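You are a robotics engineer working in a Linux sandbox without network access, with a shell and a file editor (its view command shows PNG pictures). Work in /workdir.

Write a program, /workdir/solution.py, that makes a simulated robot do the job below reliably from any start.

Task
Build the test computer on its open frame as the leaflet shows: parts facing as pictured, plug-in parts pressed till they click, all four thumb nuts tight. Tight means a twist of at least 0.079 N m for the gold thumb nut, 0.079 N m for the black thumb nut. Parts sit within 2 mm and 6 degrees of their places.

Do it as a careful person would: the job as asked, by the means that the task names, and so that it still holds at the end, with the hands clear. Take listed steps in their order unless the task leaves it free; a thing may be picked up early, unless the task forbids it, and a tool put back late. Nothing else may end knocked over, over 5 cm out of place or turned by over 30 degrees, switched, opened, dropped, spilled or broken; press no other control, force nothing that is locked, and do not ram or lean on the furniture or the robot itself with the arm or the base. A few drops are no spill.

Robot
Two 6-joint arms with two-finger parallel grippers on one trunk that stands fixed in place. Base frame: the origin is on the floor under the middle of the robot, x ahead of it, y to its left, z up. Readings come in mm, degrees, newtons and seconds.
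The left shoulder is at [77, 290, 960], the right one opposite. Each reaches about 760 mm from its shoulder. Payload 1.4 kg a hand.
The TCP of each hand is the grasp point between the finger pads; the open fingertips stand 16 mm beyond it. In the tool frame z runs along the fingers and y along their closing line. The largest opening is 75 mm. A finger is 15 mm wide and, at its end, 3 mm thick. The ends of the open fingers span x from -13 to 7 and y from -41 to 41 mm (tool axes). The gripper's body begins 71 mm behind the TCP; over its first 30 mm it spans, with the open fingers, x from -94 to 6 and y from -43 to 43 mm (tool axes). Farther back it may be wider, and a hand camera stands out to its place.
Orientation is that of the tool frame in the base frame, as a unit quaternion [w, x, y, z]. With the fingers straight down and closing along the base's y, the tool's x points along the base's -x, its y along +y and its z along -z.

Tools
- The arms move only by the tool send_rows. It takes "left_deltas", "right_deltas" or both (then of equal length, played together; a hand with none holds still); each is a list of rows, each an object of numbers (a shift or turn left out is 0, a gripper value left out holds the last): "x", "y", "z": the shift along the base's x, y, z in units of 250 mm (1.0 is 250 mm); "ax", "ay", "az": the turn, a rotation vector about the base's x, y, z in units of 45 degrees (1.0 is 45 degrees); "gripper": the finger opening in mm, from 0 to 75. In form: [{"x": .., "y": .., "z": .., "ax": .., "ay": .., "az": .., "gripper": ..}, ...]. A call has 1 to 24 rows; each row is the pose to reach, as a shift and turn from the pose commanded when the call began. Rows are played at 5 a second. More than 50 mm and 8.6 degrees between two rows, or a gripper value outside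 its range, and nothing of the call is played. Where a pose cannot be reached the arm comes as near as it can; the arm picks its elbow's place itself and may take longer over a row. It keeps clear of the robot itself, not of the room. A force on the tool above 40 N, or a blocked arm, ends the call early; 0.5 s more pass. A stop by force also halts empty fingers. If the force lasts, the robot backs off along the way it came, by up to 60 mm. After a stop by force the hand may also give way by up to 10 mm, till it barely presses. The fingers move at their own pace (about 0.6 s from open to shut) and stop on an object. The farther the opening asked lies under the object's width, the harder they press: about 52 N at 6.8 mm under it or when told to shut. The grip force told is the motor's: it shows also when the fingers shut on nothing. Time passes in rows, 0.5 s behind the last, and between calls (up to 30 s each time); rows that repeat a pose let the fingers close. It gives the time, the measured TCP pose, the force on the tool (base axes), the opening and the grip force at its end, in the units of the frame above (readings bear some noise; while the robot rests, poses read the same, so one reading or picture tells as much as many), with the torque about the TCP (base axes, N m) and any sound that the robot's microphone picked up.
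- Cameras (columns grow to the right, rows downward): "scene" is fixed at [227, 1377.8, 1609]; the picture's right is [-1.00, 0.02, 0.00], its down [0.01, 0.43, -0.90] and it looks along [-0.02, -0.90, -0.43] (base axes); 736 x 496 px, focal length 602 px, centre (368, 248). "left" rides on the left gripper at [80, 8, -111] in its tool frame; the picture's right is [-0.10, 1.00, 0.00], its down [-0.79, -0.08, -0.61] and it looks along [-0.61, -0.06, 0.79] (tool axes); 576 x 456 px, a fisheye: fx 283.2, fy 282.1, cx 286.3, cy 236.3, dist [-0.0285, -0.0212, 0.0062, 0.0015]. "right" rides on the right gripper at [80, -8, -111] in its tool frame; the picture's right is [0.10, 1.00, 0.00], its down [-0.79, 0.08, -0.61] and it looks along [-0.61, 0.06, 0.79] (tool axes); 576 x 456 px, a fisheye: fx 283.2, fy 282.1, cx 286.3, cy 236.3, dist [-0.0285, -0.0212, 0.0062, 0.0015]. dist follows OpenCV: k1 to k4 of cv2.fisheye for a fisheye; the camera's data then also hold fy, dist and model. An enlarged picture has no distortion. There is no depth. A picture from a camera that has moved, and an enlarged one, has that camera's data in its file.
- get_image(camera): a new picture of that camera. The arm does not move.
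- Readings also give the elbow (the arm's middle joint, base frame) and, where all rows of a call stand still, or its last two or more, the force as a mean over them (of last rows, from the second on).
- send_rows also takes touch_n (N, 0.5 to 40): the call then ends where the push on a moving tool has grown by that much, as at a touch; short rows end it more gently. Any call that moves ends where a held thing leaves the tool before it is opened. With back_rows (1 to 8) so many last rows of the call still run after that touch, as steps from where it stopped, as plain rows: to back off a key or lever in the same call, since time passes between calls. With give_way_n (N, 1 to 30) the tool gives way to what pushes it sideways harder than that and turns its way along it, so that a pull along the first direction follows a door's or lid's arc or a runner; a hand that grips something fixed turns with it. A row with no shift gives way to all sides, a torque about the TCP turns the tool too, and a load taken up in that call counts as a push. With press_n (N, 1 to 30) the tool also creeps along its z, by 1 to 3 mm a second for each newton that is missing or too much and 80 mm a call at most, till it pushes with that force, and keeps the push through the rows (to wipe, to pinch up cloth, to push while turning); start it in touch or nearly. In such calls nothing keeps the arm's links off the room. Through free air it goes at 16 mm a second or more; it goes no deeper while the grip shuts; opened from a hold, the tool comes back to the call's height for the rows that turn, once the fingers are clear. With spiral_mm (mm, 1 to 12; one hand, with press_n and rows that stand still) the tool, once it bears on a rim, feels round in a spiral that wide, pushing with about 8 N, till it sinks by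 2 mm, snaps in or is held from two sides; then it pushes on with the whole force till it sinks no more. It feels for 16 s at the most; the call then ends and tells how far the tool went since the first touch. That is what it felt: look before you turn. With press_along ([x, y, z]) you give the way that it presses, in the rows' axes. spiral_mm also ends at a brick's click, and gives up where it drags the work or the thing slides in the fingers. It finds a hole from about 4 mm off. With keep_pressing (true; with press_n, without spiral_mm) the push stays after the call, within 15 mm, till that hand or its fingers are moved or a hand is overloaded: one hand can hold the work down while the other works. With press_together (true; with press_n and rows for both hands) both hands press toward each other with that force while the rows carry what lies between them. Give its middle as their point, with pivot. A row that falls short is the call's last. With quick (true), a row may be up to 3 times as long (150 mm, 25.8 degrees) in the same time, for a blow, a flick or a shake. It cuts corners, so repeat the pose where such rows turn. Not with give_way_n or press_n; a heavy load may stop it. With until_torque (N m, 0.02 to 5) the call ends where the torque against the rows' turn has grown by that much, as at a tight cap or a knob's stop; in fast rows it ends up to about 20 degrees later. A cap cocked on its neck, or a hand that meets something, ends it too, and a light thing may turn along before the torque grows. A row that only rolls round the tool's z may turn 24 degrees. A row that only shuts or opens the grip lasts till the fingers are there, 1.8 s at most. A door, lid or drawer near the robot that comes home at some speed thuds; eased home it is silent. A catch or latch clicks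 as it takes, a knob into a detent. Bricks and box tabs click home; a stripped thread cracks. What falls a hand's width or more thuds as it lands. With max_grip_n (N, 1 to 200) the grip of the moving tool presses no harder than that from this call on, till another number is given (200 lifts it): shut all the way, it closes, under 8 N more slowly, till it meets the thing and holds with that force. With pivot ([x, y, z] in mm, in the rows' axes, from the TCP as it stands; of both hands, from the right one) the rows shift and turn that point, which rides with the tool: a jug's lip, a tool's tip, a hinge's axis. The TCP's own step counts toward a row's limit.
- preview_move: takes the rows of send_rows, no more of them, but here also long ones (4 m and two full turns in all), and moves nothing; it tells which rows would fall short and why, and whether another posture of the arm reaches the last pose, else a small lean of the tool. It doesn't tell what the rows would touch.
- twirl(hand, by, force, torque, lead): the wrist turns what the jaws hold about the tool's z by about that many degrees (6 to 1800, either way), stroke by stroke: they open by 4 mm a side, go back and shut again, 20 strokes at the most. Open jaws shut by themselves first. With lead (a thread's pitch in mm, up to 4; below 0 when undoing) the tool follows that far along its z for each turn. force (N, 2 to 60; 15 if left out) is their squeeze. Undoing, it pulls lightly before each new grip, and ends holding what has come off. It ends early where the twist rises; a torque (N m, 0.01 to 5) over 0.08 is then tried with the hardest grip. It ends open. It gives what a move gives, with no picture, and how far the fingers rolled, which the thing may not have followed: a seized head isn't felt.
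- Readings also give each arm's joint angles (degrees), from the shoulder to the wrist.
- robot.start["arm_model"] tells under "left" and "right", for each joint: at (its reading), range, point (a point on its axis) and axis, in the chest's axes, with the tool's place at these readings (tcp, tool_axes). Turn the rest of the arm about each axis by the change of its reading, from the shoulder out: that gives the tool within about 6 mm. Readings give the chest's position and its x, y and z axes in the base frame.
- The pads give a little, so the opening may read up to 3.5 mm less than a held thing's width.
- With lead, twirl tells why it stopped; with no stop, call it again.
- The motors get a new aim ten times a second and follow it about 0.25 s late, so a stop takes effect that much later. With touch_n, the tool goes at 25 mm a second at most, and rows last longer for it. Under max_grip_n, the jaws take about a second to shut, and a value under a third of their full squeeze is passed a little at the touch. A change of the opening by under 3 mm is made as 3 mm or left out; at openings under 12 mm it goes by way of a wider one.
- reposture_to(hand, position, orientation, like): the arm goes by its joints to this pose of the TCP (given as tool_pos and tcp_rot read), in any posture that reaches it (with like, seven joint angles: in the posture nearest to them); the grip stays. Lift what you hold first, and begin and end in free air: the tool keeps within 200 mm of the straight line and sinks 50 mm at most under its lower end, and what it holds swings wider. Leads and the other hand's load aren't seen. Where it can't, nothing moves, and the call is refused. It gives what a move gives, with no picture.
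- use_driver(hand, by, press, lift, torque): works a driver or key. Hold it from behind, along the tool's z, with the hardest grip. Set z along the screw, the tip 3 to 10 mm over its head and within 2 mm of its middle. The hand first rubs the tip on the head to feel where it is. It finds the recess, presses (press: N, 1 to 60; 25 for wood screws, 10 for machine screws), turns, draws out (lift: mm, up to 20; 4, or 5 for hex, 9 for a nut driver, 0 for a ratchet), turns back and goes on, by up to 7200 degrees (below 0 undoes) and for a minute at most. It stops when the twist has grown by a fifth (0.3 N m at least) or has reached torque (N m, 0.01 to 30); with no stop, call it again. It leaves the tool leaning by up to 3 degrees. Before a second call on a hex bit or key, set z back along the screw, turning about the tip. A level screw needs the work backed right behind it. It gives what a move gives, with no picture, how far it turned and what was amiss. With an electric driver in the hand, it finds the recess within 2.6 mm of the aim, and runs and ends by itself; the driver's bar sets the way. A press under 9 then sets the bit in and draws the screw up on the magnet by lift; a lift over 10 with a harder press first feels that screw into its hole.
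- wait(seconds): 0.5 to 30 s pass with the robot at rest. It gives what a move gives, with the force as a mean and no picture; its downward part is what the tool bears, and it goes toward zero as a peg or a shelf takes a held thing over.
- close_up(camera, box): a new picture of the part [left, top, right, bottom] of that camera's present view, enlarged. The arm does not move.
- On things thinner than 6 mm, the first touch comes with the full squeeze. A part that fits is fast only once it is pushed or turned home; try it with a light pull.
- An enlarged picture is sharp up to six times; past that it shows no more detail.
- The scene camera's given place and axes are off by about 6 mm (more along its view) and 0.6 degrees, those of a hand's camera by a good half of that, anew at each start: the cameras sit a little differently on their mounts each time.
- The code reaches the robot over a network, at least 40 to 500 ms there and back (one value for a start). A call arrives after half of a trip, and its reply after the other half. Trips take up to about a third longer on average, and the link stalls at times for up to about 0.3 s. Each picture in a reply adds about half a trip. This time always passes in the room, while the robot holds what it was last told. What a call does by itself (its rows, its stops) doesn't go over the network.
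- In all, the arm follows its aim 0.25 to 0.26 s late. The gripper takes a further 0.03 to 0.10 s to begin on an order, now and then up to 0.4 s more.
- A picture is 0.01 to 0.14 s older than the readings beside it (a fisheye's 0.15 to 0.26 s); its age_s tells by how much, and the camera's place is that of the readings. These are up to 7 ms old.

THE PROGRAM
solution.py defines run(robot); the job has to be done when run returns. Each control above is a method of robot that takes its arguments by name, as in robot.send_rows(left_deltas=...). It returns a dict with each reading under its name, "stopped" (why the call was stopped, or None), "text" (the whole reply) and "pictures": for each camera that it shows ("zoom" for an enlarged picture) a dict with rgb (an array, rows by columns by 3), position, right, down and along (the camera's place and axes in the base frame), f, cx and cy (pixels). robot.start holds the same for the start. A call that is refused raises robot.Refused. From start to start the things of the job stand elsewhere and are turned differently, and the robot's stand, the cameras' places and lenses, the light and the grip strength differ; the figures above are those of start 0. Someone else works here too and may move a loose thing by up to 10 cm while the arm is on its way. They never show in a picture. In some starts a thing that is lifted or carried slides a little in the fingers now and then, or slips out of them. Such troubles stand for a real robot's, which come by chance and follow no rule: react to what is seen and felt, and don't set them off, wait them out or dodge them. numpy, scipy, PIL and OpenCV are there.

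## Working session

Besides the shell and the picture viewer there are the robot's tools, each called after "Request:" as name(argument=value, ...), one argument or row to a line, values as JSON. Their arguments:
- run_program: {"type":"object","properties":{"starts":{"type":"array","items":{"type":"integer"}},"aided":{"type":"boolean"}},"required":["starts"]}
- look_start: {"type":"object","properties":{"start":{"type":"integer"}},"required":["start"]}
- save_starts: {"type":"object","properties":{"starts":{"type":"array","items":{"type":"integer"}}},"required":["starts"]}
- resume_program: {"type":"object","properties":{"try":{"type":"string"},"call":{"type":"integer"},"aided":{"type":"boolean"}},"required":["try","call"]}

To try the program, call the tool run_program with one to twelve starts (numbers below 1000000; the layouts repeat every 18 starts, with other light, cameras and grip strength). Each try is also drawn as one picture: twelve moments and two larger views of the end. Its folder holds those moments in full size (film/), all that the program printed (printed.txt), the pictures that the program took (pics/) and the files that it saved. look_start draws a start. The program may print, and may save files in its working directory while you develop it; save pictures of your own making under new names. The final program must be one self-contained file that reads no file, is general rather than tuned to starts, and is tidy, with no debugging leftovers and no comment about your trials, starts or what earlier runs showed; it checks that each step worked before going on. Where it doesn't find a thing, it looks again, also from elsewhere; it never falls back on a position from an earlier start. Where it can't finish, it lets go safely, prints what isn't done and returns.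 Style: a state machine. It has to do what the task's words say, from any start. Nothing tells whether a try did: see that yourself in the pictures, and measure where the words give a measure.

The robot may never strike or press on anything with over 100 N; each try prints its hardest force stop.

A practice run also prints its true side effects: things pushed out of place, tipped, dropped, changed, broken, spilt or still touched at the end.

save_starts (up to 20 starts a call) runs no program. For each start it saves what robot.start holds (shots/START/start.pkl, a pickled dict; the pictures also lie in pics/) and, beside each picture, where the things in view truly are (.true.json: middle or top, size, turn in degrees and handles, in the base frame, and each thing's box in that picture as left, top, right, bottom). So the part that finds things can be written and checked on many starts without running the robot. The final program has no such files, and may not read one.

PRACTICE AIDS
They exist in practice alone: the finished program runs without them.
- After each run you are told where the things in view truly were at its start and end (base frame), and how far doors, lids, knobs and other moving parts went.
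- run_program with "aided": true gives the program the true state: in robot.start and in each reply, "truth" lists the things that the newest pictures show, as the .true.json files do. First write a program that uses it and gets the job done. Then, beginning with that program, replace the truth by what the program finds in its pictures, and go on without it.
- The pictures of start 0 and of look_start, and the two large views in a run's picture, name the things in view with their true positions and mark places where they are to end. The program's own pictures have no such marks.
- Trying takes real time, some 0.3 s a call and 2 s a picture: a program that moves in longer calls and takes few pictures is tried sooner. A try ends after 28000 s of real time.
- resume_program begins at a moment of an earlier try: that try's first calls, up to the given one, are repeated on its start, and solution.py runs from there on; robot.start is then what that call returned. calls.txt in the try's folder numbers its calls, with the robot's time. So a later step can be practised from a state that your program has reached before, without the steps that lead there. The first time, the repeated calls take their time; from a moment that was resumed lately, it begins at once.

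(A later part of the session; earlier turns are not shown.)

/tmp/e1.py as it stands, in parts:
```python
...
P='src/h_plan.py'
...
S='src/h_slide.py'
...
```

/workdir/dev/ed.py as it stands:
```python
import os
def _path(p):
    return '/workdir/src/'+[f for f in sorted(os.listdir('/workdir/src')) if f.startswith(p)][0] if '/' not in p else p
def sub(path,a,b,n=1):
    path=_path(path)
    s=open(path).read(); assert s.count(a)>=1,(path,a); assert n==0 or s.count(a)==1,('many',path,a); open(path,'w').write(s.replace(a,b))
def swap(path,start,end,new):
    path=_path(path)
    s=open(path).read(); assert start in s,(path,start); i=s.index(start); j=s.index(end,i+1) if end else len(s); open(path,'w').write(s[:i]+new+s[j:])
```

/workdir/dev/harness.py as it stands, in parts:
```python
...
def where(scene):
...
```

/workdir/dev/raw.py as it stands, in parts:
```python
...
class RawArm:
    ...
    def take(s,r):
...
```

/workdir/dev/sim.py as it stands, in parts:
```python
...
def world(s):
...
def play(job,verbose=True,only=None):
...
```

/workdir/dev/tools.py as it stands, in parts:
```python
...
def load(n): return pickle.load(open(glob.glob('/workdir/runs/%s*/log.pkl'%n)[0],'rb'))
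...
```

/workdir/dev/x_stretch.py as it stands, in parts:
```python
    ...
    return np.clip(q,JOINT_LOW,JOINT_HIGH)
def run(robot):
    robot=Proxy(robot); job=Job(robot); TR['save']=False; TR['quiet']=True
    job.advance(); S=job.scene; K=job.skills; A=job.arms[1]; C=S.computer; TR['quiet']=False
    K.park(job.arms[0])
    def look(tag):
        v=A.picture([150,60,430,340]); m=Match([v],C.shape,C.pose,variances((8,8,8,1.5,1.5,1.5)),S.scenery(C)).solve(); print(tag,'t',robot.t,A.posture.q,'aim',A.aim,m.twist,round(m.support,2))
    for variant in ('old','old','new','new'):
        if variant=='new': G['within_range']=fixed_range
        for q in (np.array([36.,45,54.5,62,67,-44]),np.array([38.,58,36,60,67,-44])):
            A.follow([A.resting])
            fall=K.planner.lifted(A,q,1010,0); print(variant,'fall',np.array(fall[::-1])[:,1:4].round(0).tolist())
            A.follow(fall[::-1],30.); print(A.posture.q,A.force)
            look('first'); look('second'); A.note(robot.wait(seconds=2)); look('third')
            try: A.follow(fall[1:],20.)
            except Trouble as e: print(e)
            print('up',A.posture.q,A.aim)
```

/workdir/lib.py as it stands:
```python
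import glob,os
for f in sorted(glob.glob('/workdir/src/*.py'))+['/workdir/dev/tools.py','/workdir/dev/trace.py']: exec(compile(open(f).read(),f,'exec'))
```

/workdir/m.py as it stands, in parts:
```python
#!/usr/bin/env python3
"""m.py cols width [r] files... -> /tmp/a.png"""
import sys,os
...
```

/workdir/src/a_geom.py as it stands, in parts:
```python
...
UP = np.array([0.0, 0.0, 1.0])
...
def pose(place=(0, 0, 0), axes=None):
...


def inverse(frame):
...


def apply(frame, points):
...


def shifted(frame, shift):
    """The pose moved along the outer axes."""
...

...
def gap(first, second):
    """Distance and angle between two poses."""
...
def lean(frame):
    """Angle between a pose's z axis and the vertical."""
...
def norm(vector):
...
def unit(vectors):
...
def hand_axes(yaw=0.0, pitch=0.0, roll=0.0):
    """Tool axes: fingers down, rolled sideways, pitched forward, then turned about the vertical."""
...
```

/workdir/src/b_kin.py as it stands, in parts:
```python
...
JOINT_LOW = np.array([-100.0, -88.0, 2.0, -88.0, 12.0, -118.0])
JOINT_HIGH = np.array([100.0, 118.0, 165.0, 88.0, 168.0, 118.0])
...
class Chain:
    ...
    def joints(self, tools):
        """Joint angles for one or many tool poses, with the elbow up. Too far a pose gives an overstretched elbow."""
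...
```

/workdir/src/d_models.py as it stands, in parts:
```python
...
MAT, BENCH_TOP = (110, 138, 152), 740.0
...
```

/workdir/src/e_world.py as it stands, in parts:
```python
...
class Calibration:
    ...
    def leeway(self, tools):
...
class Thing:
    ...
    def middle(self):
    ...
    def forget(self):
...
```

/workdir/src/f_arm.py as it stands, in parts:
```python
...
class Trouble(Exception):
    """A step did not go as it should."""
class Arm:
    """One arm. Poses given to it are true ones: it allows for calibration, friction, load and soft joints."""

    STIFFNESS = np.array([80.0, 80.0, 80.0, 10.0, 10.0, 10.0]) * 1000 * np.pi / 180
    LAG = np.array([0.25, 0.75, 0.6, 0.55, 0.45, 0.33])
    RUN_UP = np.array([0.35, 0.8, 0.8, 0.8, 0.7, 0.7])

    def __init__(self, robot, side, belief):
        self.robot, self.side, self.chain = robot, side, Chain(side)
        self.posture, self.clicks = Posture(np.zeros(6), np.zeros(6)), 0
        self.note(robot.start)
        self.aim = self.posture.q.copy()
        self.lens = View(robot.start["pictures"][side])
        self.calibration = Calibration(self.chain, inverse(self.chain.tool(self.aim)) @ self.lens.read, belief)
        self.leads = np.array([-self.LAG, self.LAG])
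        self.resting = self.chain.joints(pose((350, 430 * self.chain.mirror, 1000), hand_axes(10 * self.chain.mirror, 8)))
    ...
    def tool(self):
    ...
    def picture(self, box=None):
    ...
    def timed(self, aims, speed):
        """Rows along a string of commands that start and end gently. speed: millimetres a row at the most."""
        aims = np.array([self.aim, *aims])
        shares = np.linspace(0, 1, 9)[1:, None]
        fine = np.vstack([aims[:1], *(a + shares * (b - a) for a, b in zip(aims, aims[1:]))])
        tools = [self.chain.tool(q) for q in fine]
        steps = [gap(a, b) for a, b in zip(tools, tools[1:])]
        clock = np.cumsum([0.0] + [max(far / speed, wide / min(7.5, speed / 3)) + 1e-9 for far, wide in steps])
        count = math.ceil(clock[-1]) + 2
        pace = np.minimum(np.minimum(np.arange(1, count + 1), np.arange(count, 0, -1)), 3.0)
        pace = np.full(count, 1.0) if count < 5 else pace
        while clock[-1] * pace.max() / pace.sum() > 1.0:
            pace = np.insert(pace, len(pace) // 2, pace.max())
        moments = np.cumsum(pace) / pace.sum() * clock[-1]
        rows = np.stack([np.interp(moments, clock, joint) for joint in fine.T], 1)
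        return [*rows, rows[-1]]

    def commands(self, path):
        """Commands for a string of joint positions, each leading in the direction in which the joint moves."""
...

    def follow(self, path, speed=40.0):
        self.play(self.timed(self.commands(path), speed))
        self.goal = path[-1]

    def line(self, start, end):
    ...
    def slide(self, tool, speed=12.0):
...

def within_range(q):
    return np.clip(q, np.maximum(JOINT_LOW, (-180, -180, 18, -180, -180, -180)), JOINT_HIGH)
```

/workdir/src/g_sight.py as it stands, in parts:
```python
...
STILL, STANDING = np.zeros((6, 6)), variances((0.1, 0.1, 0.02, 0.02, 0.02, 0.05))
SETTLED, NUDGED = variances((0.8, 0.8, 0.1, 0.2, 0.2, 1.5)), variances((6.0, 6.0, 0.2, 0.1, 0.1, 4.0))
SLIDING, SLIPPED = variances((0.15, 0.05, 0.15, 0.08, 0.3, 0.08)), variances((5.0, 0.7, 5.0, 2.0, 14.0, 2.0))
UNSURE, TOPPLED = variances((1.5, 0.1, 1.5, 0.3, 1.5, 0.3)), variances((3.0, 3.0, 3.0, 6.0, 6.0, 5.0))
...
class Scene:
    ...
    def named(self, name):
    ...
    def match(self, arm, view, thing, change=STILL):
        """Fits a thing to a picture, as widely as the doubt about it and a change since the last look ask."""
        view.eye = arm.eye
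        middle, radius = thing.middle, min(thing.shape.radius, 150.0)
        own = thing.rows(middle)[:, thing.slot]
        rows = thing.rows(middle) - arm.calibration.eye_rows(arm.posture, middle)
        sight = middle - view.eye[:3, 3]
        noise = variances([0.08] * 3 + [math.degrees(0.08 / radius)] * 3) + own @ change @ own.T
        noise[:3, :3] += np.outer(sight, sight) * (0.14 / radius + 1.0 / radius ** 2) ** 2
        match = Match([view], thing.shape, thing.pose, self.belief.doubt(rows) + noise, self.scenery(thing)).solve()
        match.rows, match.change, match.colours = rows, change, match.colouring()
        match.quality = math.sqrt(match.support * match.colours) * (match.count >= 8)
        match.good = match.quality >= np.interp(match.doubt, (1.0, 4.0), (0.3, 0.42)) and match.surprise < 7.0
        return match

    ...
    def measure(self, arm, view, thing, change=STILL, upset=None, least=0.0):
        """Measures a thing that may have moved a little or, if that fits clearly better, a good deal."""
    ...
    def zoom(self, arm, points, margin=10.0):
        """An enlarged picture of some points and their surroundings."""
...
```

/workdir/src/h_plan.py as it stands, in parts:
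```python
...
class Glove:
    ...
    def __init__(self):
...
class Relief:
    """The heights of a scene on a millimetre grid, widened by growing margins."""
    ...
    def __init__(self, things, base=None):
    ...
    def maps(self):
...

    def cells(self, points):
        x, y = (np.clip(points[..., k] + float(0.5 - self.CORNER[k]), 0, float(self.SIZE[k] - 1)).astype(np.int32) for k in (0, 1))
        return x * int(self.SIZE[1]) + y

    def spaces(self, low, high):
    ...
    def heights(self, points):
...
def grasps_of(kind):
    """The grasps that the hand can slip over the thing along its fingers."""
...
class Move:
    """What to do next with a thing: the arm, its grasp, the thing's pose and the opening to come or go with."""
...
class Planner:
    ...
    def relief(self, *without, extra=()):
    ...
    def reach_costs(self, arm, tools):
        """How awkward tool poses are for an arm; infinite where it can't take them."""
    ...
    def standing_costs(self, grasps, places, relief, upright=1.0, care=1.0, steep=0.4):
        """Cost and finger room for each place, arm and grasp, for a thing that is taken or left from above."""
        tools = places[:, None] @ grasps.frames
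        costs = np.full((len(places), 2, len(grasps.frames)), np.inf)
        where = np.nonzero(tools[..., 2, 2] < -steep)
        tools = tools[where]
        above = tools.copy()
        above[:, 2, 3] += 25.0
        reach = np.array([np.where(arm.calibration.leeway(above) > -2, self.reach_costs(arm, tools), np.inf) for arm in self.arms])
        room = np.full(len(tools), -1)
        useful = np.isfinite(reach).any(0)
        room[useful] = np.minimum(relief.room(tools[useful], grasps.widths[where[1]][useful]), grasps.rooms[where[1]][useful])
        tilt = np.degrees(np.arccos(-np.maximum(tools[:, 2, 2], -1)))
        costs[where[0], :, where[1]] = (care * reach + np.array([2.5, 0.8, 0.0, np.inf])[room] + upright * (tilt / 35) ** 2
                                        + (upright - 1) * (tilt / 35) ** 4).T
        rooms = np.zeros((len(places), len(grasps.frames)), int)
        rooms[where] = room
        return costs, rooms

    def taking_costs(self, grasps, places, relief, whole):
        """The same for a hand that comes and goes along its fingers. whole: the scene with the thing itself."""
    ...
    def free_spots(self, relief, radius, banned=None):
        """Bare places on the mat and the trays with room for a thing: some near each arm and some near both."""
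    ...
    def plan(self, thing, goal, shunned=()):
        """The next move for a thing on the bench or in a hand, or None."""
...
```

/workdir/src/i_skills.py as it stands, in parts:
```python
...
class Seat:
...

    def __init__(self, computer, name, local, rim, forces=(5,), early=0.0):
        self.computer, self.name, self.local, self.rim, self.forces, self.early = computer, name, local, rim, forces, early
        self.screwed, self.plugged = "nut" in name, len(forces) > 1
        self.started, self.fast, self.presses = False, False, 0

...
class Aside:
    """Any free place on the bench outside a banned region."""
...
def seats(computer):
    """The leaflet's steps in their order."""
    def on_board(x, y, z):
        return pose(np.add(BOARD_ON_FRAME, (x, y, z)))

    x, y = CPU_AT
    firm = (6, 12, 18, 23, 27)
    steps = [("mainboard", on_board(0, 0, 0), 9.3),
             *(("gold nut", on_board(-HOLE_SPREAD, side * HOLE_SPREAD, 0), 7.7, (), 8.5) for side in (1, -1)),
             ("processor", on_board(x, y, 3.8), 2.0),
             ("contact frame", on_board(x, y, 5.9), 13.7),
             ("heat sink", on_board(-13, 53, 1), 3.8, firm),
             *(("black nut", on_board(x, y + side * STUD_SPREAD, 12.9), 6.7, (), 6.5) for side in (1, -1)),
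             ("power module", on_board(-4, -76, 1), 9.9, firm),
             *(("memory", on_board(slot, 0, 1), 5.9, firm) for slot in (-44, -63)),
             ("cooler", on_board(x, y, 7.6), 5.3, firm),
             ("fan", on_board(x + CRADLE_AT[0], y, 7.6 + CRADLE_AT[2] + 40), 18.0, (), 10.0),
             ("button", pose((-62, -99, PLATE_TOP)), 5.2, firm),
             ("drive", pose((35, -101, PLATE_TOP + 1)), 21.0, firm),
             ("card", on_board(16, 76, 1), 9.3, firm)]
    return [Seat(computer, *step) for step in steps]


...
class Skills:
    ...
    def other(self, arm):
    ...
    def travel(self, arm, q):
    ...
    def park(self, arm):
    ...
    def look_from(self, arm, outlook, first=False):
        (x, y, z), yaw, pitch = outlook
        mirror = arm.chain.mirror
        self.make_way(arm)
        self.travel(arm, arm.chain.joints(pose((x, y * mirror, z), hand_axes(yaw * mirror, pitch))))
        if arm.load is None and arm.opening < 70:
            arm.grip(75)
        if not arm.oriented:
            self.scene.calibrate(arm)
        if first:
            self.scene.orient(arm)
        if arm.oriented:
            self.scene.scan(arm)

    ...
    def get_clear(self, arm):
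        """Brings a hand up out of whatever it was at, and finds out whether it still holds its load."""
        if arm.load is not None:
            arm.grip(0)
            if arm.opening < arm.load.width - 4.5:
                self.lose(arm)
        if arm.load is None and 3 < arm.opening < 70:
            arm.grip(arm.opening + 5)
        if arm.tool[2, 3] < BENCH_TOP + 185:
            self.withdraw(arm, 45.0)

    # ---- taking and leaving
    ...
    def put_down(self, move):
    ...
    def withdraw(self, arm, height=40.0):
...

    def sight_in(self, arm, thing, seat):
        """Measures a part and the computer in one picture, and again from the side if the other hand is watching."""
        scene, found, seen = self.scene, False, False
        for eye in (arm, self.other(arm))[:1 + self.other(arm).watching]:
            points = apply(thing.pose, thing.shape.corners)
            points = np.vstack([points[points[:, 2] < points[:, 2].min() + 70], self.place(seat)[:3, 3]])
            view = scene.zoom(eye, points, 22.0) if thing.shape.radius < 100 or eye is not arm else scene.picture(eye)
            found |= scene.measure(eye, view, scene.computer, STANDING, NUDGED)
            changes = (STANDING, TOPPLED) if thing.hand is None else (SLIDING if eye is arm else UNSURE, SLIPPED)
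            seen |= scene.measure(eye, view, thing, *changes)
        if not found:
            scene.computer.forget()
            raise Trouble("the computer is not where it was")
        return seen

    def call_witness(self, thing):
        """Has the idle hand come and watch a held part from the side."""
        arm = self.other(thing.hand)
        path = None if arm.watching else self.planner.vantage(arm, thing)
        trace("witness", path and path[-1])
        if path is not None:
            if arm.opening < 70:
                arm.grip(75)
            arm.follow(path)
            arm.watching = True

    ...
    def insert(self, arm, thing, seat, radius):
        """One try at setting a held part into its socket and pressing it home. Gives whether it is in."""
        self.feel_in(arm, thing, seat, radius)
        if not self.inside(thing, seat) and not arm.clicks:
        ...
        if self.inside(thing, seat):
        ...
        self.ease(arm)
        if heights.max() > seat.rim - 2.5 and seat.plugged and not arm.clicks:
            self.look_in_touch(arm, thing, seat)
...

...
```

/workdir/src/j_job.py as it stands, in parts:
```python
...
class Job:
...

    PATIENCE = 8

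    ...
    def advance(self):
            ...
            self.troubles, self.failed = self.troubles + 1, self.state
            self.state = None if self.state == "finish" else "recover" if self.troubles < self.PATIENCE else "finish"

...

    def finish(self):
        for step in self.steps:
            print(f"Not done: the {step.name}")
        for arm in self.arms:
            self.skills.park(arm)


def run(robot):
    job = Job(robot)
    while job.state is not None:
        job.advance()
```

```bash
cd /workdir && cat dev/sim.py; cat sims.sh; cat p.sh
```

```text
"""ideal execution of the whole plan in a true layout: sim.py N.. """
exec(open('/workdir/lib.py').read())
import json,sys
TR['quiet']=True
NAMES={'bare mainboard':'mainboard','black thumb nut':'black nut','gold thumb nut':'gold nut','chipset heat sink':'heat sink','contact frame':'contact frame','cooler fan':'fan','open test frame':'frame','start button module':'button','tower cooler':'cooler'}
MORE={4:[('gold nut',621,83)],6:[('gold nut',627,28),('gold nut',635,197)],8:[('gold nut',748,117),('black nut',735,46)]}
def truth(s):
    seen={}
    for c in ('scene','left','right'):
        for t in json.load(open(f'/workdir/shots/{s}/pics/000_{c}.true.json'))['things']: seen[(t['name'],tuple(t['centre']))]=t
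    return list(seen.values())
class R0:
    Refused=type('Refused',(Exception,),{})
def world(s):
    R=R0(); R.start=pickle.load(open(f'/workdir/shots/{s}/start.pkl','rb')); job=Job(R); S=job.scene; T=truth(s)
    B=[t for t in T if 'mainboard' in t['name']][0]['centre']; Z=np.zeros((6,6))
    S.bench.put(pose((B[0],B[1],740)),Z)
    for th,(n,st,_) in zip(S.things,STORED): th.put(S.bench.pose@st,Z)
    for t in T:
        n=NAMES.get(t['name'])
        if n in(None,'mainboard'): continue
        th=[x for x in S.named(n) if x.local is None or 'nut' not in n]
        if not th: continue
        th=th[0]; A=rz(t['yaw']+90)@ry(-t['tilt']); mid=(-16,0,53) if n=='cooler' else th.shape.middle
        P=pose(np.array(t['centre'])-A@mid,A)
        if n=='frame' or 'nut' in n or n=='heat sink': P[2,3]=740 if t['centre'][2]-t['size'][2]/2<742 else 744
        th.put(P,Z)
    for n,x,y in MORE.get(s,()):
        th=[x for x in S.named(n) if x.local is None]
        if th: th[0].put(pose((x,y,740)),Z)
    k=0
    for th in S.things:
        if th.local is None: print('  (missing',th.name,')'); th.put(pose((B[0]-150+40*k,B[1]+135,740))@th.kind.rests[0],Z); k+=1
    for a in S.arms: a.oriented=True; a.goal=a.resting.copy(); a.posture.q=a.resting.copy(); a.opening=75.
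    job.state='choose'; job.lookouts=99
    return job
def at(arm,tool): arm.goal=within_range(arm.calibration.exact(tool)); arm.posture.q=arm.goal.copy()
def desc(arm,tool):
    q=arm.calibration.exact(tool); return '%s%.0f/%.0f'%(arm.side[0],(180-lean(tool))*(-1 if tool[2,0]>0.02 else 1),q[2])
def play(job,verbose=True,only=None):
    S=job.scene; K=job.skills; Z=np.zeros((6,6)); out=[]; n=0
    def goto(arm,tool,opening=None):
        o=S.arms[arm is S.arms[0]]
        if opening is not None: arm.opening=opening
        if o.load is None: o.goal=o.resting.copy(); o.posture.q=o.resting.copy()
        K.planner.way(arm,within_range(arm.calibration.exact(tool))); at(arm,tool)
    while job.steps and n<400:
        st,m,th=job.state,job.move,job.thing; n+=1
        try:
            if st in('choose','arrange','coax'):
                t=time.time(); job.state=getattr(job,st)(); t=time.time()-t
                if t>8: out.append('[%s %.0fs]'%(st,t))
                continue
            job.state='choose'
            if st=='pick':
                goto(m.arm,th.pose@m.grasp@backed(55),m.opening); out.append('\n  %s(%.0f): pick w%.0f %s'%(th.name,m.cost,m.width,desc(m.arm,th.pose@m.grasp)))
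                at(m.arm,raised(th.pose@m.grasp,35)); th.put(inverse(m.grasp),Z,m.arm); th.width=m.arm.opening=m.width; m.arm.load=th
            elif st=='put_down' or st=='deliver' and isinstance(job.goal,Aside):
                goto(m.arm,raised(m.place,22)@m.grasp); out.append('down@%d,%d l%.0f %s'%(*m.place[:2,3],lean(m.place),desc(m.arm,m.place@m.grasp))); th.put(settled(th.kind,m.place,apply(m.place,th.shape.corners)[:,2].min()),Z); m.arm.load=None; at(m.arm,m.place@m.grasp@backed(55))
            elif st=='hand_over':
                g=th.hand; goto(g,m.place@inverse(th.local)); out.append('over %s -> w%.0f %s'%(desc(g,m.place@inverse(th.local)),m.width,desc(m.arm,m.place@m.grasp)))
                goto(m.arm,m.place@m.grasp@pose((0,0,-55)),m.opening); at(m.arm,m.place@m.grasp); g.load=None; th.put(inverse(m.grasp),Z,m.arm); m.arm.load=th; th.width=m.arm.opening=m.width
                at(g,g.tool@pose((0,0,-55))); K.planner.way(g,g.resting); g.goal=g.resting.copy(); g.posture.q=g.resting.copy()
            elif st=='deliver':
                seat=job.goal; seat.local=inverse(S.computer.pose)@m.place; goto(m.arm,raised(m.place,seat.rim+16)@m.grasp); out.append('SEAT %s gap%.0f'%(desc(m.arm,m.place@m.grasp),(m.opening-m.width)/2))
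                if seat.plugged: out.append('%.0fN'%m.arm.strength(m.arm.calibration.exact(m.place@m.grasp),inverse(m.grasp)[:3,3]))
                if False:
                    o=K.other(m.arm); p=K.planner.vantage(o,th)
                    if p is None: out.append('NOWIT')
                    else: E=o.chain.tool(p[-1])@o.calibration.mount; o.lens.eye=E; out.append('wit%.1f/%.1f'%(abs(E[:3,2]@m.arm.tool[:3,1]),S.exposure(o.lens,th)))
                th.put(m.place,Z); m.arm.load=None; at(m.arm,raised(m.place@m.grasp,50))
                if seat.screwed: _,e,a=max((K.strokes(x,th,seat) for x in S.arms),key=lambda o:o[0]); out.append('stroke%d tilt%.0f'%(a,180-lean(e)))
                elif len(seat.forces)!=1:
                    try: a,g,o=K.planner.prod(th,0); out.append('prod '+desc(a,th.pose@g)+'o%d=%.0fN'%(o,a.strength(a.calibration.exact(th.pose@g),(0,0,TIP))))
                    except Trouble: out.append('NOPROD')
                K.join(th,seat); job.steps.pop(0); job.coaxings=0
            elif st=='draw': S.computer.put(m.place,Z); out.append('draw%d'%norm(m.shift))
            elif st=='drag':
                goto(m.arm,raised(th.pose@m.grasp,30),m.opening); out.append('\n  drag %s %s o%d %s'%(th.name,m.shift[:2].round(),m.opening,desc(m.arm,th.pose@m.grasp))); th.put(m.place,Z); at(m.arm,raised(m.place@m.grasp,45))
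            elif st=='tip_up':
                tools=m.place@tipping_path(m.grasp)[0]; out.append('tip@%d,%d h%d flip%d %s'%(*(m.place-S.bench.pose)[:2,3],heading(m.place),m.grasp,desc(m.arm,tools[0]))); goto(m.arm,raised(tools[0],40),m.opening)
                th.put(m.place@pose((8.5,0,40),rz(0 if th.pose[2,0]>0 else 180)),Z); at(m.arm,raised(tools[-1],45))
            else: raise Trouble('state '+st)
        except Trouble as e:
            out.append('\n  !!! %s %s: %s'%(st,job.thing and job.thing.name,e)); job.state='choose'; job.coaxings=0
            if job.pulls: job.pulls=0; continue
            seat=job.steps.pop(0)
            for a in S.arms:
                a.load=None; a.goal=a.resting.copy(); a.posture.q=a.resting.copy()
            if job.thing in S.things: K.join(job.thing,seat)
    return ' '.join(out)
if __name__=='__main__':
    for s in map(int,sys.argv[1:]):
        t=time.time(); job=world(s); txt=play(job); open('/tmp/sim%d.txt'%s,'w').write('L%d %.0fs frame@%s\n%s\n'%(s,time.time()-t,job.scene.computer.pose[:2,3].round(),txt))
#!/bin/bash
# shows only the unusual lines of the plan tests
for s in $@; do python3 - $s <<'PY'
import sys,re
L=open('/tmp/sim%s.txt'%sys.argv[1]).read().split('\n'); print(L[0])
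out=[]
for l in L[1:]:
    m=re.match(r'\s*([a-z ]+)\((\d+)\)',l)
    if l.strip() and (not m or int(m.group(2))>=8 or 'NOPROD' in l or m.group(1) in('cooler','fan')): out.append(l.strip())
print('   '+'\n   '.join(out).replace('\n   drag',' | drag'))
PY
done
#!/bin/bash
# p.sh NNN [from-line] : printed log without good measurements
for d in runs/$1*; do echo "#### $d"; grep -v " meas .* ok \|^ \[" $d/printed.txt | tail -n +${2:-1} | cut -c1-${W:-140}; done
```

```bash
cd /workdir && mkdir -p old && cp -r src old/src_1615 && cat > /tmp/e2.py <<'EOF'
exec(open('dev/ed.py').read())
# 1 reach clamp keeps the orientation
swap('f','def within_range(q):',None,'') if False else None
sub('f','''def within_range(q):
    return np.clip(q, np.maximum(JOINT_LOW, (-180, -180, 18, -180, -180, -180)), JOINT_HIGH)''',
'''def within_range(q):
    """The nearest joint position that the arm can take. An overstretched one is drawn in without turning the hand."""
    short = max(21.0 - q[2], 0.0)
    back = min(short, 7.2) / 2
    return np.clip(q + (0, -back, short, back - short, 0, 0), JOINT_LOW, JOINT_HIGH)''')
# 2 joint speeds
sub('f','''        steps = [gap(a, b) for a, b in zip(tools, tools[1:])]
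        clock = np.cumsum([0.0] + [max(far / speed, wide / min(7.5, speed / 3)) + 1e-9 for far, wide in steps])
''','''        steps = np.c_[[gap(a, b) for a, b in zip(tools, tools[1:])], np.abs(np.diff(fine, axis=0))]
        limits = np.r_[speed, min(7.5, speed / 3), np.maximum(speed * self.PACE, 1.5)]
        clock = np.cumsum(np.r_[0.0, (steps / limits).max(1) + 1e-9])
''')
sub('f','''    RUN_UP = np.array([0.35, 0.8, 0.8, 0.8, 0.7, 0.7])
''','''    RUN_UP = np.array([0.35, 0.8, 0.8, 0.8, 0.7, 0.7])
    PACE = np.array([0.2, 0.12, 0.12, 0.16, 0.2, 1.0])
''')
sub('f','''    def follow(self, path, speed=40.0):
        self.play(self.timed(self.commands(path), speed))
''','''    def follow(self, path, speed=40.0):
        rows = self.timed(self.commands(path), speed)
        self.play(rows + rows[-1:] * 2 * (speed > 20))
''')
sub('/workdir/src/h_plan.py','''        reach = np.array([np.where(arm.calibration.leeway(above) > -2, self.reach_costs(arm, tools), np.inf) for arm in self.arms])
''','''        spare = np.array([arm.calibration.leeway(above) for arm in self.arms])
        reach = np.where(spare > -2, [self.reach_costs(arm, tools) for arm in self.arms] + 0.4 * np.maximum(4 - spare, 0), np.inf)
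''')
# 3 acceptance
sub('g','''np.interp(match.doubt, (1.0, 4.0), (0.3, 0.42))''','''np.interp(min(match.doubt, 0.6 * match.moved + 0.5), (1.0, 4.0), (0.3, 0.42))''')
# second look before the computer is given up
swap('i','    def sight_in(self','    def call_witness','''    def sight_in(self, arm, thing, seat):
        """Measures a part and the computer in one picture, and again from the side if the other hand is watching."""
        scene, found, seen = self.scene, False, False
        for k, eye in enumerate([arm, self.other(arm)][:1 + self.other(arm).watching] + [arm]):
            if eye is arm and k and found and seen:
                break
            points = apply(thing.pose, thing.shape.corners)
            points = np.vstack([points[points[:, 2] < points[:, 2].min() + 70], self.place(seat)[:3, 3]])
            wide = eye is arm and (thing.shape.radius > 100 or k and not found)
            view = scene.picture(eye) if wide else scene.zoom(eye, points, 22.0 + 12.0 * (eye is arm and k > 0))
            found |= scene.measure(eye, view, scene.computer, STANDING, NUDGED)
            changes = (STANDING, TOPPLED) if thing.hand is None else (SLIDING if eye is arm else UNSURE, SLIPPED)
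            seen |= scene.measure(eye, view, thing, *changes)
        if not found:
            scene.computer.forget()
            raise Trouble("the computer is not where it was")
        return seen

''')
# seats
sub('i','''    def __init__(self, computer, name, local, rim, forces=(5,), early=0.0):
        self.computer, self.name, self.local, self.rim, self.forces, self.early = computer, name, local, rim, forces, early
        self.screwed, self.plugged = "nut" in name, len(forces) > 1
''','''    def __init__(self, computer, name, local, rim, way="laid", early=0.0):
        self.computer, self.name, self.local, self.rim, self.early = computer, name, local, rim, early
        self.screwed, self.plugged = way == "screwed", way == "plugged"
        self.forces = () if early else (6, 12, 18, 23, 27) if self.plugged else (5,)
''')
sub('i','''    firm = (6, 12, 18, 23, 27)
''','')
sub('i',', firm)',', "plugged")',0)
sub('i','7.7, (), 8.5)','7.7, "screwed", 8.5)')
sub('i','6.7, (), 6.5)','6.7, "screwed", 6.5)')
sub('i','18.0, (), 10.0)','18.0, "plugged", 10.0)')
sub('i','''        if heights.max() > seat.rim - 2.5 and seat.plugged and not arm.clicks:''','''        if heights.max() > seat.rim - 2.5 and seat.plugged and not (arm.clicks or seat.early):''')
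# getting clear, laying down
sub('i','''        if arm.tool[2, 3] < BENCH_TOP + 185:
            self.withdraw(arm, 45.0)
''','''        inward = unit((arm.chain.base - arm.tool[:3, 3]) * (1, 1, 0))
        for way in (UP, -arm.tool[:3, 2], unit(UP + inward)) if arm.tool[2, 3] < BENCH_TOP + 185 else ():
            with contextlib.suppress(Trouble):
                return arm.slide(shifted(arm.tool, 45.0 * way), 8.0)

    def lay_down(self, arm):
        """Leaves a held thing on a free place, as it lies best or else as it is held."""
        thing = arm.load
        move = self.planner.plan(thing, Aside(None))
        if move is None or move.action == "hand_over":
            spots = self.planner.free_spots(self.planner.relief(), thing.shape.radius)
            spot = min(spots, key=lambda spot: norm(spot - arm.chain.base), default=thing.middle * (1, 1, 0) + BENCH_TOP * UP)
            lowest = apply(thing.pose, thing.shape.corners)[:, 2].min()
            place = shifted(thing.pose, spot - (*thing.middle[:2], lowest))
            move = Move("put_down", arm, inverse(thing.local), thing.width, place, thing.width + 12, 0.0)
        self.put_down(move)
''')
swap('j','    def finish(self):','def run(robot)','''    def finish(self):
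        """Leaves the hands empty and clear of everything."""
        for arm in sorted(self.arms, key=lambda arm: arm.load is None):
            with contextlib.suppress(Trouble, self.robot.Refused):
                if self.steps:
                    self.skills.get_clear(arm)
                if arm.load is not None:
                    self.skills.lay_down(arm)
                self.skills.park(arm)
        for step in self.steps:
            print(f"Not done: the {step.name}")


''')
sub('j','PATIENCE = 8','PATIENCE = 12')
sub('j','''            self.state = None if self.state == "finish" else "recover" if self.troubles < self.PATIENCE else "finish"''','''            self.state = "recover" if self.troubles < self.PATIENCE else "finish"''')
sub('i','''        self.travel(arm, arm.chain.joints(pose((x, y * mirror, z), hand_axes(yaw * mirror, pitch))))
''','''        if self.scene.bench.local is not None:
            ground = self.planner.relief().maps[-1].take(Relief.cells(np.array([x, y * mirror])))
            z = max(z, ground + 45.0 + 2.0 * (0 if arm.load is None else arm.load.shape.radius))
        self.travel(arm, within_range(arm.chain.joints(pose((x, y * mirror, z), hand_axes(yaw * mirror, pitch)))))
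''')
sub('/workdir/src/h_plan.py','''    def cells(self, points):
        x, y = (np.clip(points[..., k] + float(0.5 - self.CORNER[k]), 0, float(self.SIZE[k] - 1)).astype(np.int32) for k in (0, 1))
        return x * int(self.SIZE[1]) + y
''','''    @classmethod
    def cells(cls, points):
        x, y = (np.clip(points[..., k] + float(0.5 - cls.CORNER[k]), 0, float(cls.SIZE[k] - 1)).astype(np.int32) for k in (0, 1))
        return x * int(cls.SIZE[1]) + y
''')
EOF
python3 /tmp/e2.py && grep -n "self.moved\|self.doubt" src/c_vision.py; grep -n "reach" runs/047_start*/printed.txt | head; sed -i 's/elif len(seat.forces)!=1:/elif seat.plugged:/' dev/sim.py; ./sims.sh 1 5 6 7 11 14
```

```text
424:        if self.doubt < 0.8:
425:            return self.refine(3.0 * self.doubt)
427:        for twist in self.search(outlines, self.slopes, self.doubt):
430:            trials.append(trial.refine(max(1.8, 0.15 * self.doubt)))
runs/047_start24/printed.txt:307:   #459 send_rows [] None ['right hand out of reach, approached as far as the arm can: row 6 (row 6: joint 4 at its end (1 is at the shoulder); short by 8.0 mm and 1.0 degrees)']
runs/047_start24/printed.txt:308:Trouble in 'search': the right arm was stopped: out of reach
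L1 45s frame@[430. 148.]
   heat sink(8): pick w20 l45/69 down@470,-200 l0 l45/59
   button(8): pick w16 r15/70 down@419,-350 l90 r15/114 draw50 draw65 draw35
   gold nut(17): pick w14 r0/94 down@370,10 l0 r0/71
   heat sink(19): pick w20 l45/59 SEAT l45/105 gap7 30N prod l0/103o0=42N | drag cooler [25. -1.] o0 r45/69
   cooler(28): pick w37 r41/35 over r76/135 -> w36 l72/74 SEAT l-15/93 gap7 26N prod l0/76o0=38N
   fan(14): pick w25 r30/74 SEAT r30/47 gap7 prod l0/87o0=43N
   button(20): pick w16 r-15/68 down@380,-320 l21 r54/147
   card(19): pick w17 r60/137 over r36/104 -> w17 l-32/92 SEAT l0/83 gap7 46N prod l0/92o50=38N
L5 65s frame@[484. 101.]
   gold nut(17): pick w14 l15/73 down@460,-20 l21 l15/79
   heat sink(21): pick w20 r45/139 SEAT r45/46 gap3 13N prod l0/67o0=39N
   black nut(12): pick w14 r30/118 SEAT r30/43 gap7 stroke230 tilt10
   memory(8): pick w7 r15/91 SEAT r15/49 gap3 21N prod l0/80o46=44N | drag cooler [ 27. -18.] o0 r-45/58 | drag cooler [ 15. -45.] o0 r55/66 | drag cooler [ -5. -90.] o0 r55/61
   cooler(25): pick w37 r76/58 over r-43/87 -> w36 l77/133 SEAT l0/51 gap7 32N prod l0/59o0=28N
   fan(19): pick w25 r45/59 SEAT r45/65 gap7 prod l10/63o28=34N
   button(22): pick w16 r45/111 down@470,-360 l21 r-24/93
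   card(20): pick w17 r60/126 over r36/104 -> w17 l-32/92 SEAT l0/58 gap7 36N prod l0/68o50=33N
L6 58s frame@[454.  63.]
   button(8): pick w16 r0/116 down@500,-200 l90 r0/73 draw50
   gold nut(8): pick w14 l30/60 SEAT l30/133 gap7 stroke240 tilt0
   gold nut(18): pick w14 r45/51 SEAT r45/125 gap7 stroke240 tilt0
   heat sink(9): pick w20 l30/56 SEAT l30/118 gap7 19N prod l0/84o0=37N
   black nut(9): pick w14 r30/72 SEAT r30/71 gap7 stroke230 tilt10 | drag cooler [14. 20.] o0 r-15/61 | drag cooler [-20. 110.] o0 r30/74 | drag cooler [-5. 25.] o0 r30/63
   cooler(25): pick w37 r81/61 over r-43/87 -> w36 l77/133 SEAT l0/56 gap7 33N prod l10/52o30=32N | drag fan [-79.  12.] o54 r0/59 tip@-59,-654 h90 flip-90 r20/59
   fan(25): pick w25 r0/89 down@490,-420 l0 r0/79
   fan(10): pick w25 r30/84 SEAT r30/62 gap7 prod l10/67o28=35N
   button(20): pick w16 r-15/62 down@390,-90 l21 r54/141
   card(18): pick w17 r45/138 SEAT r45/46 gap7 14N prod l0/74o50=35N
L7 117s frame@[629. 186.]
   black nut(21): pick w14 l0/99 down@420,110 l0 l0/92
   !!! coax gold nut: the gold nut cannot be got hold of
   !!! coax mainboard: the mainboard cannot be got hold of
   gold nut(9): pick w14 l30/116 SEAT l30/71 gap7 stroke140 tilt20
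   !!! coax processor: the processor cannot be got hold of
   !!! coax contact frame: the contact frame cannot be got hold of
   heat sink(25): pick w20 r30/99 down@430,120 l0 r30/72
   heat sink(9): pick w20 l30/121 SEAT l30/77 gap7 16N prod l10/56o0=19N
   black nut(13): pick w14 l30/116 SEAT l30/40 gap7 stroke110 tilt40
   black nut(40): pick w14 r30/93 down@470,80 l0 r30/72
   black nut(22): pick w14 l45/117 SEAT l45/62 gap7 stroke90 tilt40
   power module(21): pick w8 l45/31 SEAT l45/79 gap7 12N prod l20/51o0=15N | drag cooler [ 2. 60.] o0 l-30/60 | drag cooler [-75.  35.] o0 l30/66 | drag cooler [-40.  30.] o0 l15/75 | drag cooler [-30.  15.] o0 l15/92
   cooler(40): pick w37 r-18/41 over r71/116 -> w3 l67/71 SEAT l45/94 gap3 10N prod l20/40o0=15N | drag fan [-29.   4.] o54 r0/73 tip@-119,-654 h90 flip-90 r20/64
   fan(60): pick w25 r30/117 down@460,110 l0 r30/76
   fan(45): pick w25 l-60/87 SEAT l-60/33 gap5 prod l20/61o0=15N
   button(27): pick w16 r-15/72 down@470,80 l21 r54/87
   button(9): pick w16 l30/103 SEAT l30/61 gap7 17N prod l30/56o0=17N
   drive(32): pick w7 l60/51 SEAT l60/78 gap7 10N prod l40/59o0=10N
   card(44): pick w17 r15/55 over r58/122 -> w50 l43/79 over l51/89 -> w17 r40/80 over r-32/88 -> w17 l53/122 SEAT l15/52 gap5 18N prod l20/62o0=16N
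L11 32s frame@[451.   9.]
   processor(8): pick w40 l15/125 SEAT l15/64 gap5
   heat sink(12): pick w20 r30/41 SEAT r30/69 gap7 19N prod l0/66o0=38N | drag cooler [ 40. -22.] o0 r30/81 | drag cooler [ 10. -40.] o0 r-30/66 | drag cooler [ -5. -50.] o0 r-30/54 | drag cooler [-20. -30.] o0 r-30/57 | drag cooler [-60. -15.] o0 r30/61 | drag cooler [-85.   0.] o0 r-15/61
   cooler(25): pick w37 r10/49 over r-57/95 -> w36 l76/148 SEAT l-15/79 gap7 18N prod l20/52o0=27N
   fan(7): pick w25 r15/95 SEAT r15/59 gap7 prod l10/53o28=32N
   button(20): pick w16 r-30/139 down@380,-140 l21 r39/123
   card(8): pick w17 r30/120 SEAT r30/56 gap7 16N prod l0/65o50=34N
L14 67s frame@[439. 184.]
   black nut(8): pick w14 l45/140 down@470,-150 l0 l45/78 draw65 draw65 draw35
   gold nut(9): pick w14 l-15/45 SEAT l-15/96 gap7 stroke240 tilt0
   gold nut(9): pick w14 r30/63 SEAT r30/79 gap7 stroke240 tilt0
   heat sink(10): pick w20 l30/63 SEAT l30/133 gap7 19N prod l0/104o0=43N
   black nut(12): pick w14 l30/43 SEAT l30/121 gap7 stroke240 tilt0
   black nut(17): pick w14 r45/126 SEAT r45/60 gap7 stroke240 tilt0
   power module(8): pick w8 r30/129 SEAT r30/49 gap7 18N prod l0/82o17=38N | drag cooler [ 42. -22.] o0 r55/74 | drag cooler [ 15. -45.] o0 r55/59 | drag cooler [   0. -125.] o0 r45/52 | drag cooler [-25. -45.] o0 r45/56 | drag cooler [-35. -15.] o0 r-30/52 | drag cooler [-125.   -5.] o0 r15/52 | drag cooler [-65.  -5.] o0 r15/90
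   cooler(20): pick w37 r0/55 over r-58/103 -> w36 l-51/79 SEAT l0/90 gap7 33N prod l0/77o0=39N
   fan(20): pick w25 r45/65 SEAT r45/53 gap7 prod l0/88o0=44N
   card(19): pick w17 r60/133 over r36/104 -> w17 l-32/92 SEAT l0/85 gap7 47N prod l0/93o50=39N
```

```bash
cd /workdir && cat > /tmp/c1.py <<'EOF'
import sys
sys.argv=sys.argv[:1]
__name__='x'
exec(open('/workdir/dev/sim.py').read())
ims=[]
for s in range(18):
    job=world(s); S=job.scene; c=S.named('cooler')[0]; P=job.planner
    z=c.pose[:3,2]
    g=grasps_of(c.kind)
    cost,_=P.taking_costs(g,c.pose[None],P.relief(c),P.relief()); cost=cost[0]+g.costs
    cost0,_=P.taking_costs(g,c.pose[None],P.bare,P.bare); cost0=cost0[0]+g.costs
    print(s,'mid',c.middle.round(),'base',c.pose[:3,3].round(),'zdir %.0f'%math.degrees(math.atan2(z[1],z[0])),'lean %.0f'%lean(c.pose),'n',np.isfinite(cost).sum(),'min %.1f'%cost.min(),'bare',np.isfinite(cost0).sum(),'%.1f'%cost0.min())
    h=P.relief().plain; im=cv2.applyColorMap(np.clip((h-735)*3.2,0,255).astype(np.uint8),cv2.COLORMAP_TURBO)[150:700,100:1400][::-1,::-1]
    im=np.ascontiguousarray(im); cv2.putText(im,str(s),(10,50),0,1.8,(255,255,255),3)
    if s in (1,5,6,7,11,14): ims.append(cv2.resize(im,None,fx=.55,fy=.55,interpolation=cv2.INTER_AREA))
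cv2.imwrite('/tmp/a.png',np.vstack([np.hstack(ims[k:k+2]) for k in (0,2,4)]))
EOF
export OMP_NUM_THREADS=1; python3 /tmp/c1.py
```

```text
0 mid [ 721. -120.  767.] base [ 681. -113.  806.] zdir -10 lean 118 n 14 min 7.7 bare 39 5.8
  (missing black nut )
1 mid [ 635. -134.  774.] base [ 617. -176.  806.] zdir 66 lean 109 n 0 min inf bare 16 6.8
2 mid [ 479. -462.  767.] base [ 519. -461.  806.] zdir -178 lean 118 n 2 min 4.8 bare 2 4.8
3 mid [ 547. -328.  767.] base [ 534. -290.  806.] zdir -71 lean 118 n 19 min 5.6 bare 26 5.6
4 mid [ 548. -393.  769.] base [ 508. -398.  808.] zdir 8 lean 118 n 18 min 5.6 bare 27 5.6
5 mid [ 728. -192.  770.] base [ 719. -231.  810.] zdir 77 lean 119 n 0 min inf bare 7 7.4
6 mid [ 611. -170.  773.] base [ 642. -204.  805.] zdir 132 lean 109 n 0 min inf bare 0 inf
7 mid [578. -35. 774.] base [623. -45. 806.] zdir 167 lean 108 n 0 min inf bare 0 inf
8 mid [ 450. -472.  767.] base [ 489. -463.  806.] zdir -167 lean 118 n 3 min 4.7 bare 3 4.7
9 mid [ 706. -131.  770.] base [ 677. -106.  811.] zdir -40 lean 121 n 18 min 6.7 bare 21 6.7
10 mid [ 577. -316.  767.] base [ 567. -277.  806.] zdir -75 lean 118 n 5 min 6.2 bare 17 6.2
11 mid [ 615. -308.  768.] base [ 655. -323.  805.] zdir 159 lean 115 n 0 min inf bare 0 inf
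12 mid [ 680. -224.  770.] base [ 667. -188.  811.] zdir -69 lean 121 n 1 min 12.9 bare 6 7.1
13 mid [ 696. -298.  767.] base [ 695. -338.  806.] zdir 88 lean 118 n 3 min 7.8 bare 4 7.8
14 mid [658.  -8. 771.] base [706.  -1. 800.] zdir -172 lean 105 n 0 min inf bare 0 inf
15 mid [ 599. -180.  798.] base [ 615. -180.  744.] zdir 0 lean 0 n 4 min 4.5 bare 8 4.5
16 mid [ 649. -130.  798.] base [ 665. -130.  744.] zdir 0 lean 0 n 4 min 5.5 bare 8 4.6
17 mid [ 594. -146.  774.] base [ 576. -104.  806.] zdir -66 lean 109 n 23 min 6.9 bare 29 6.7
```

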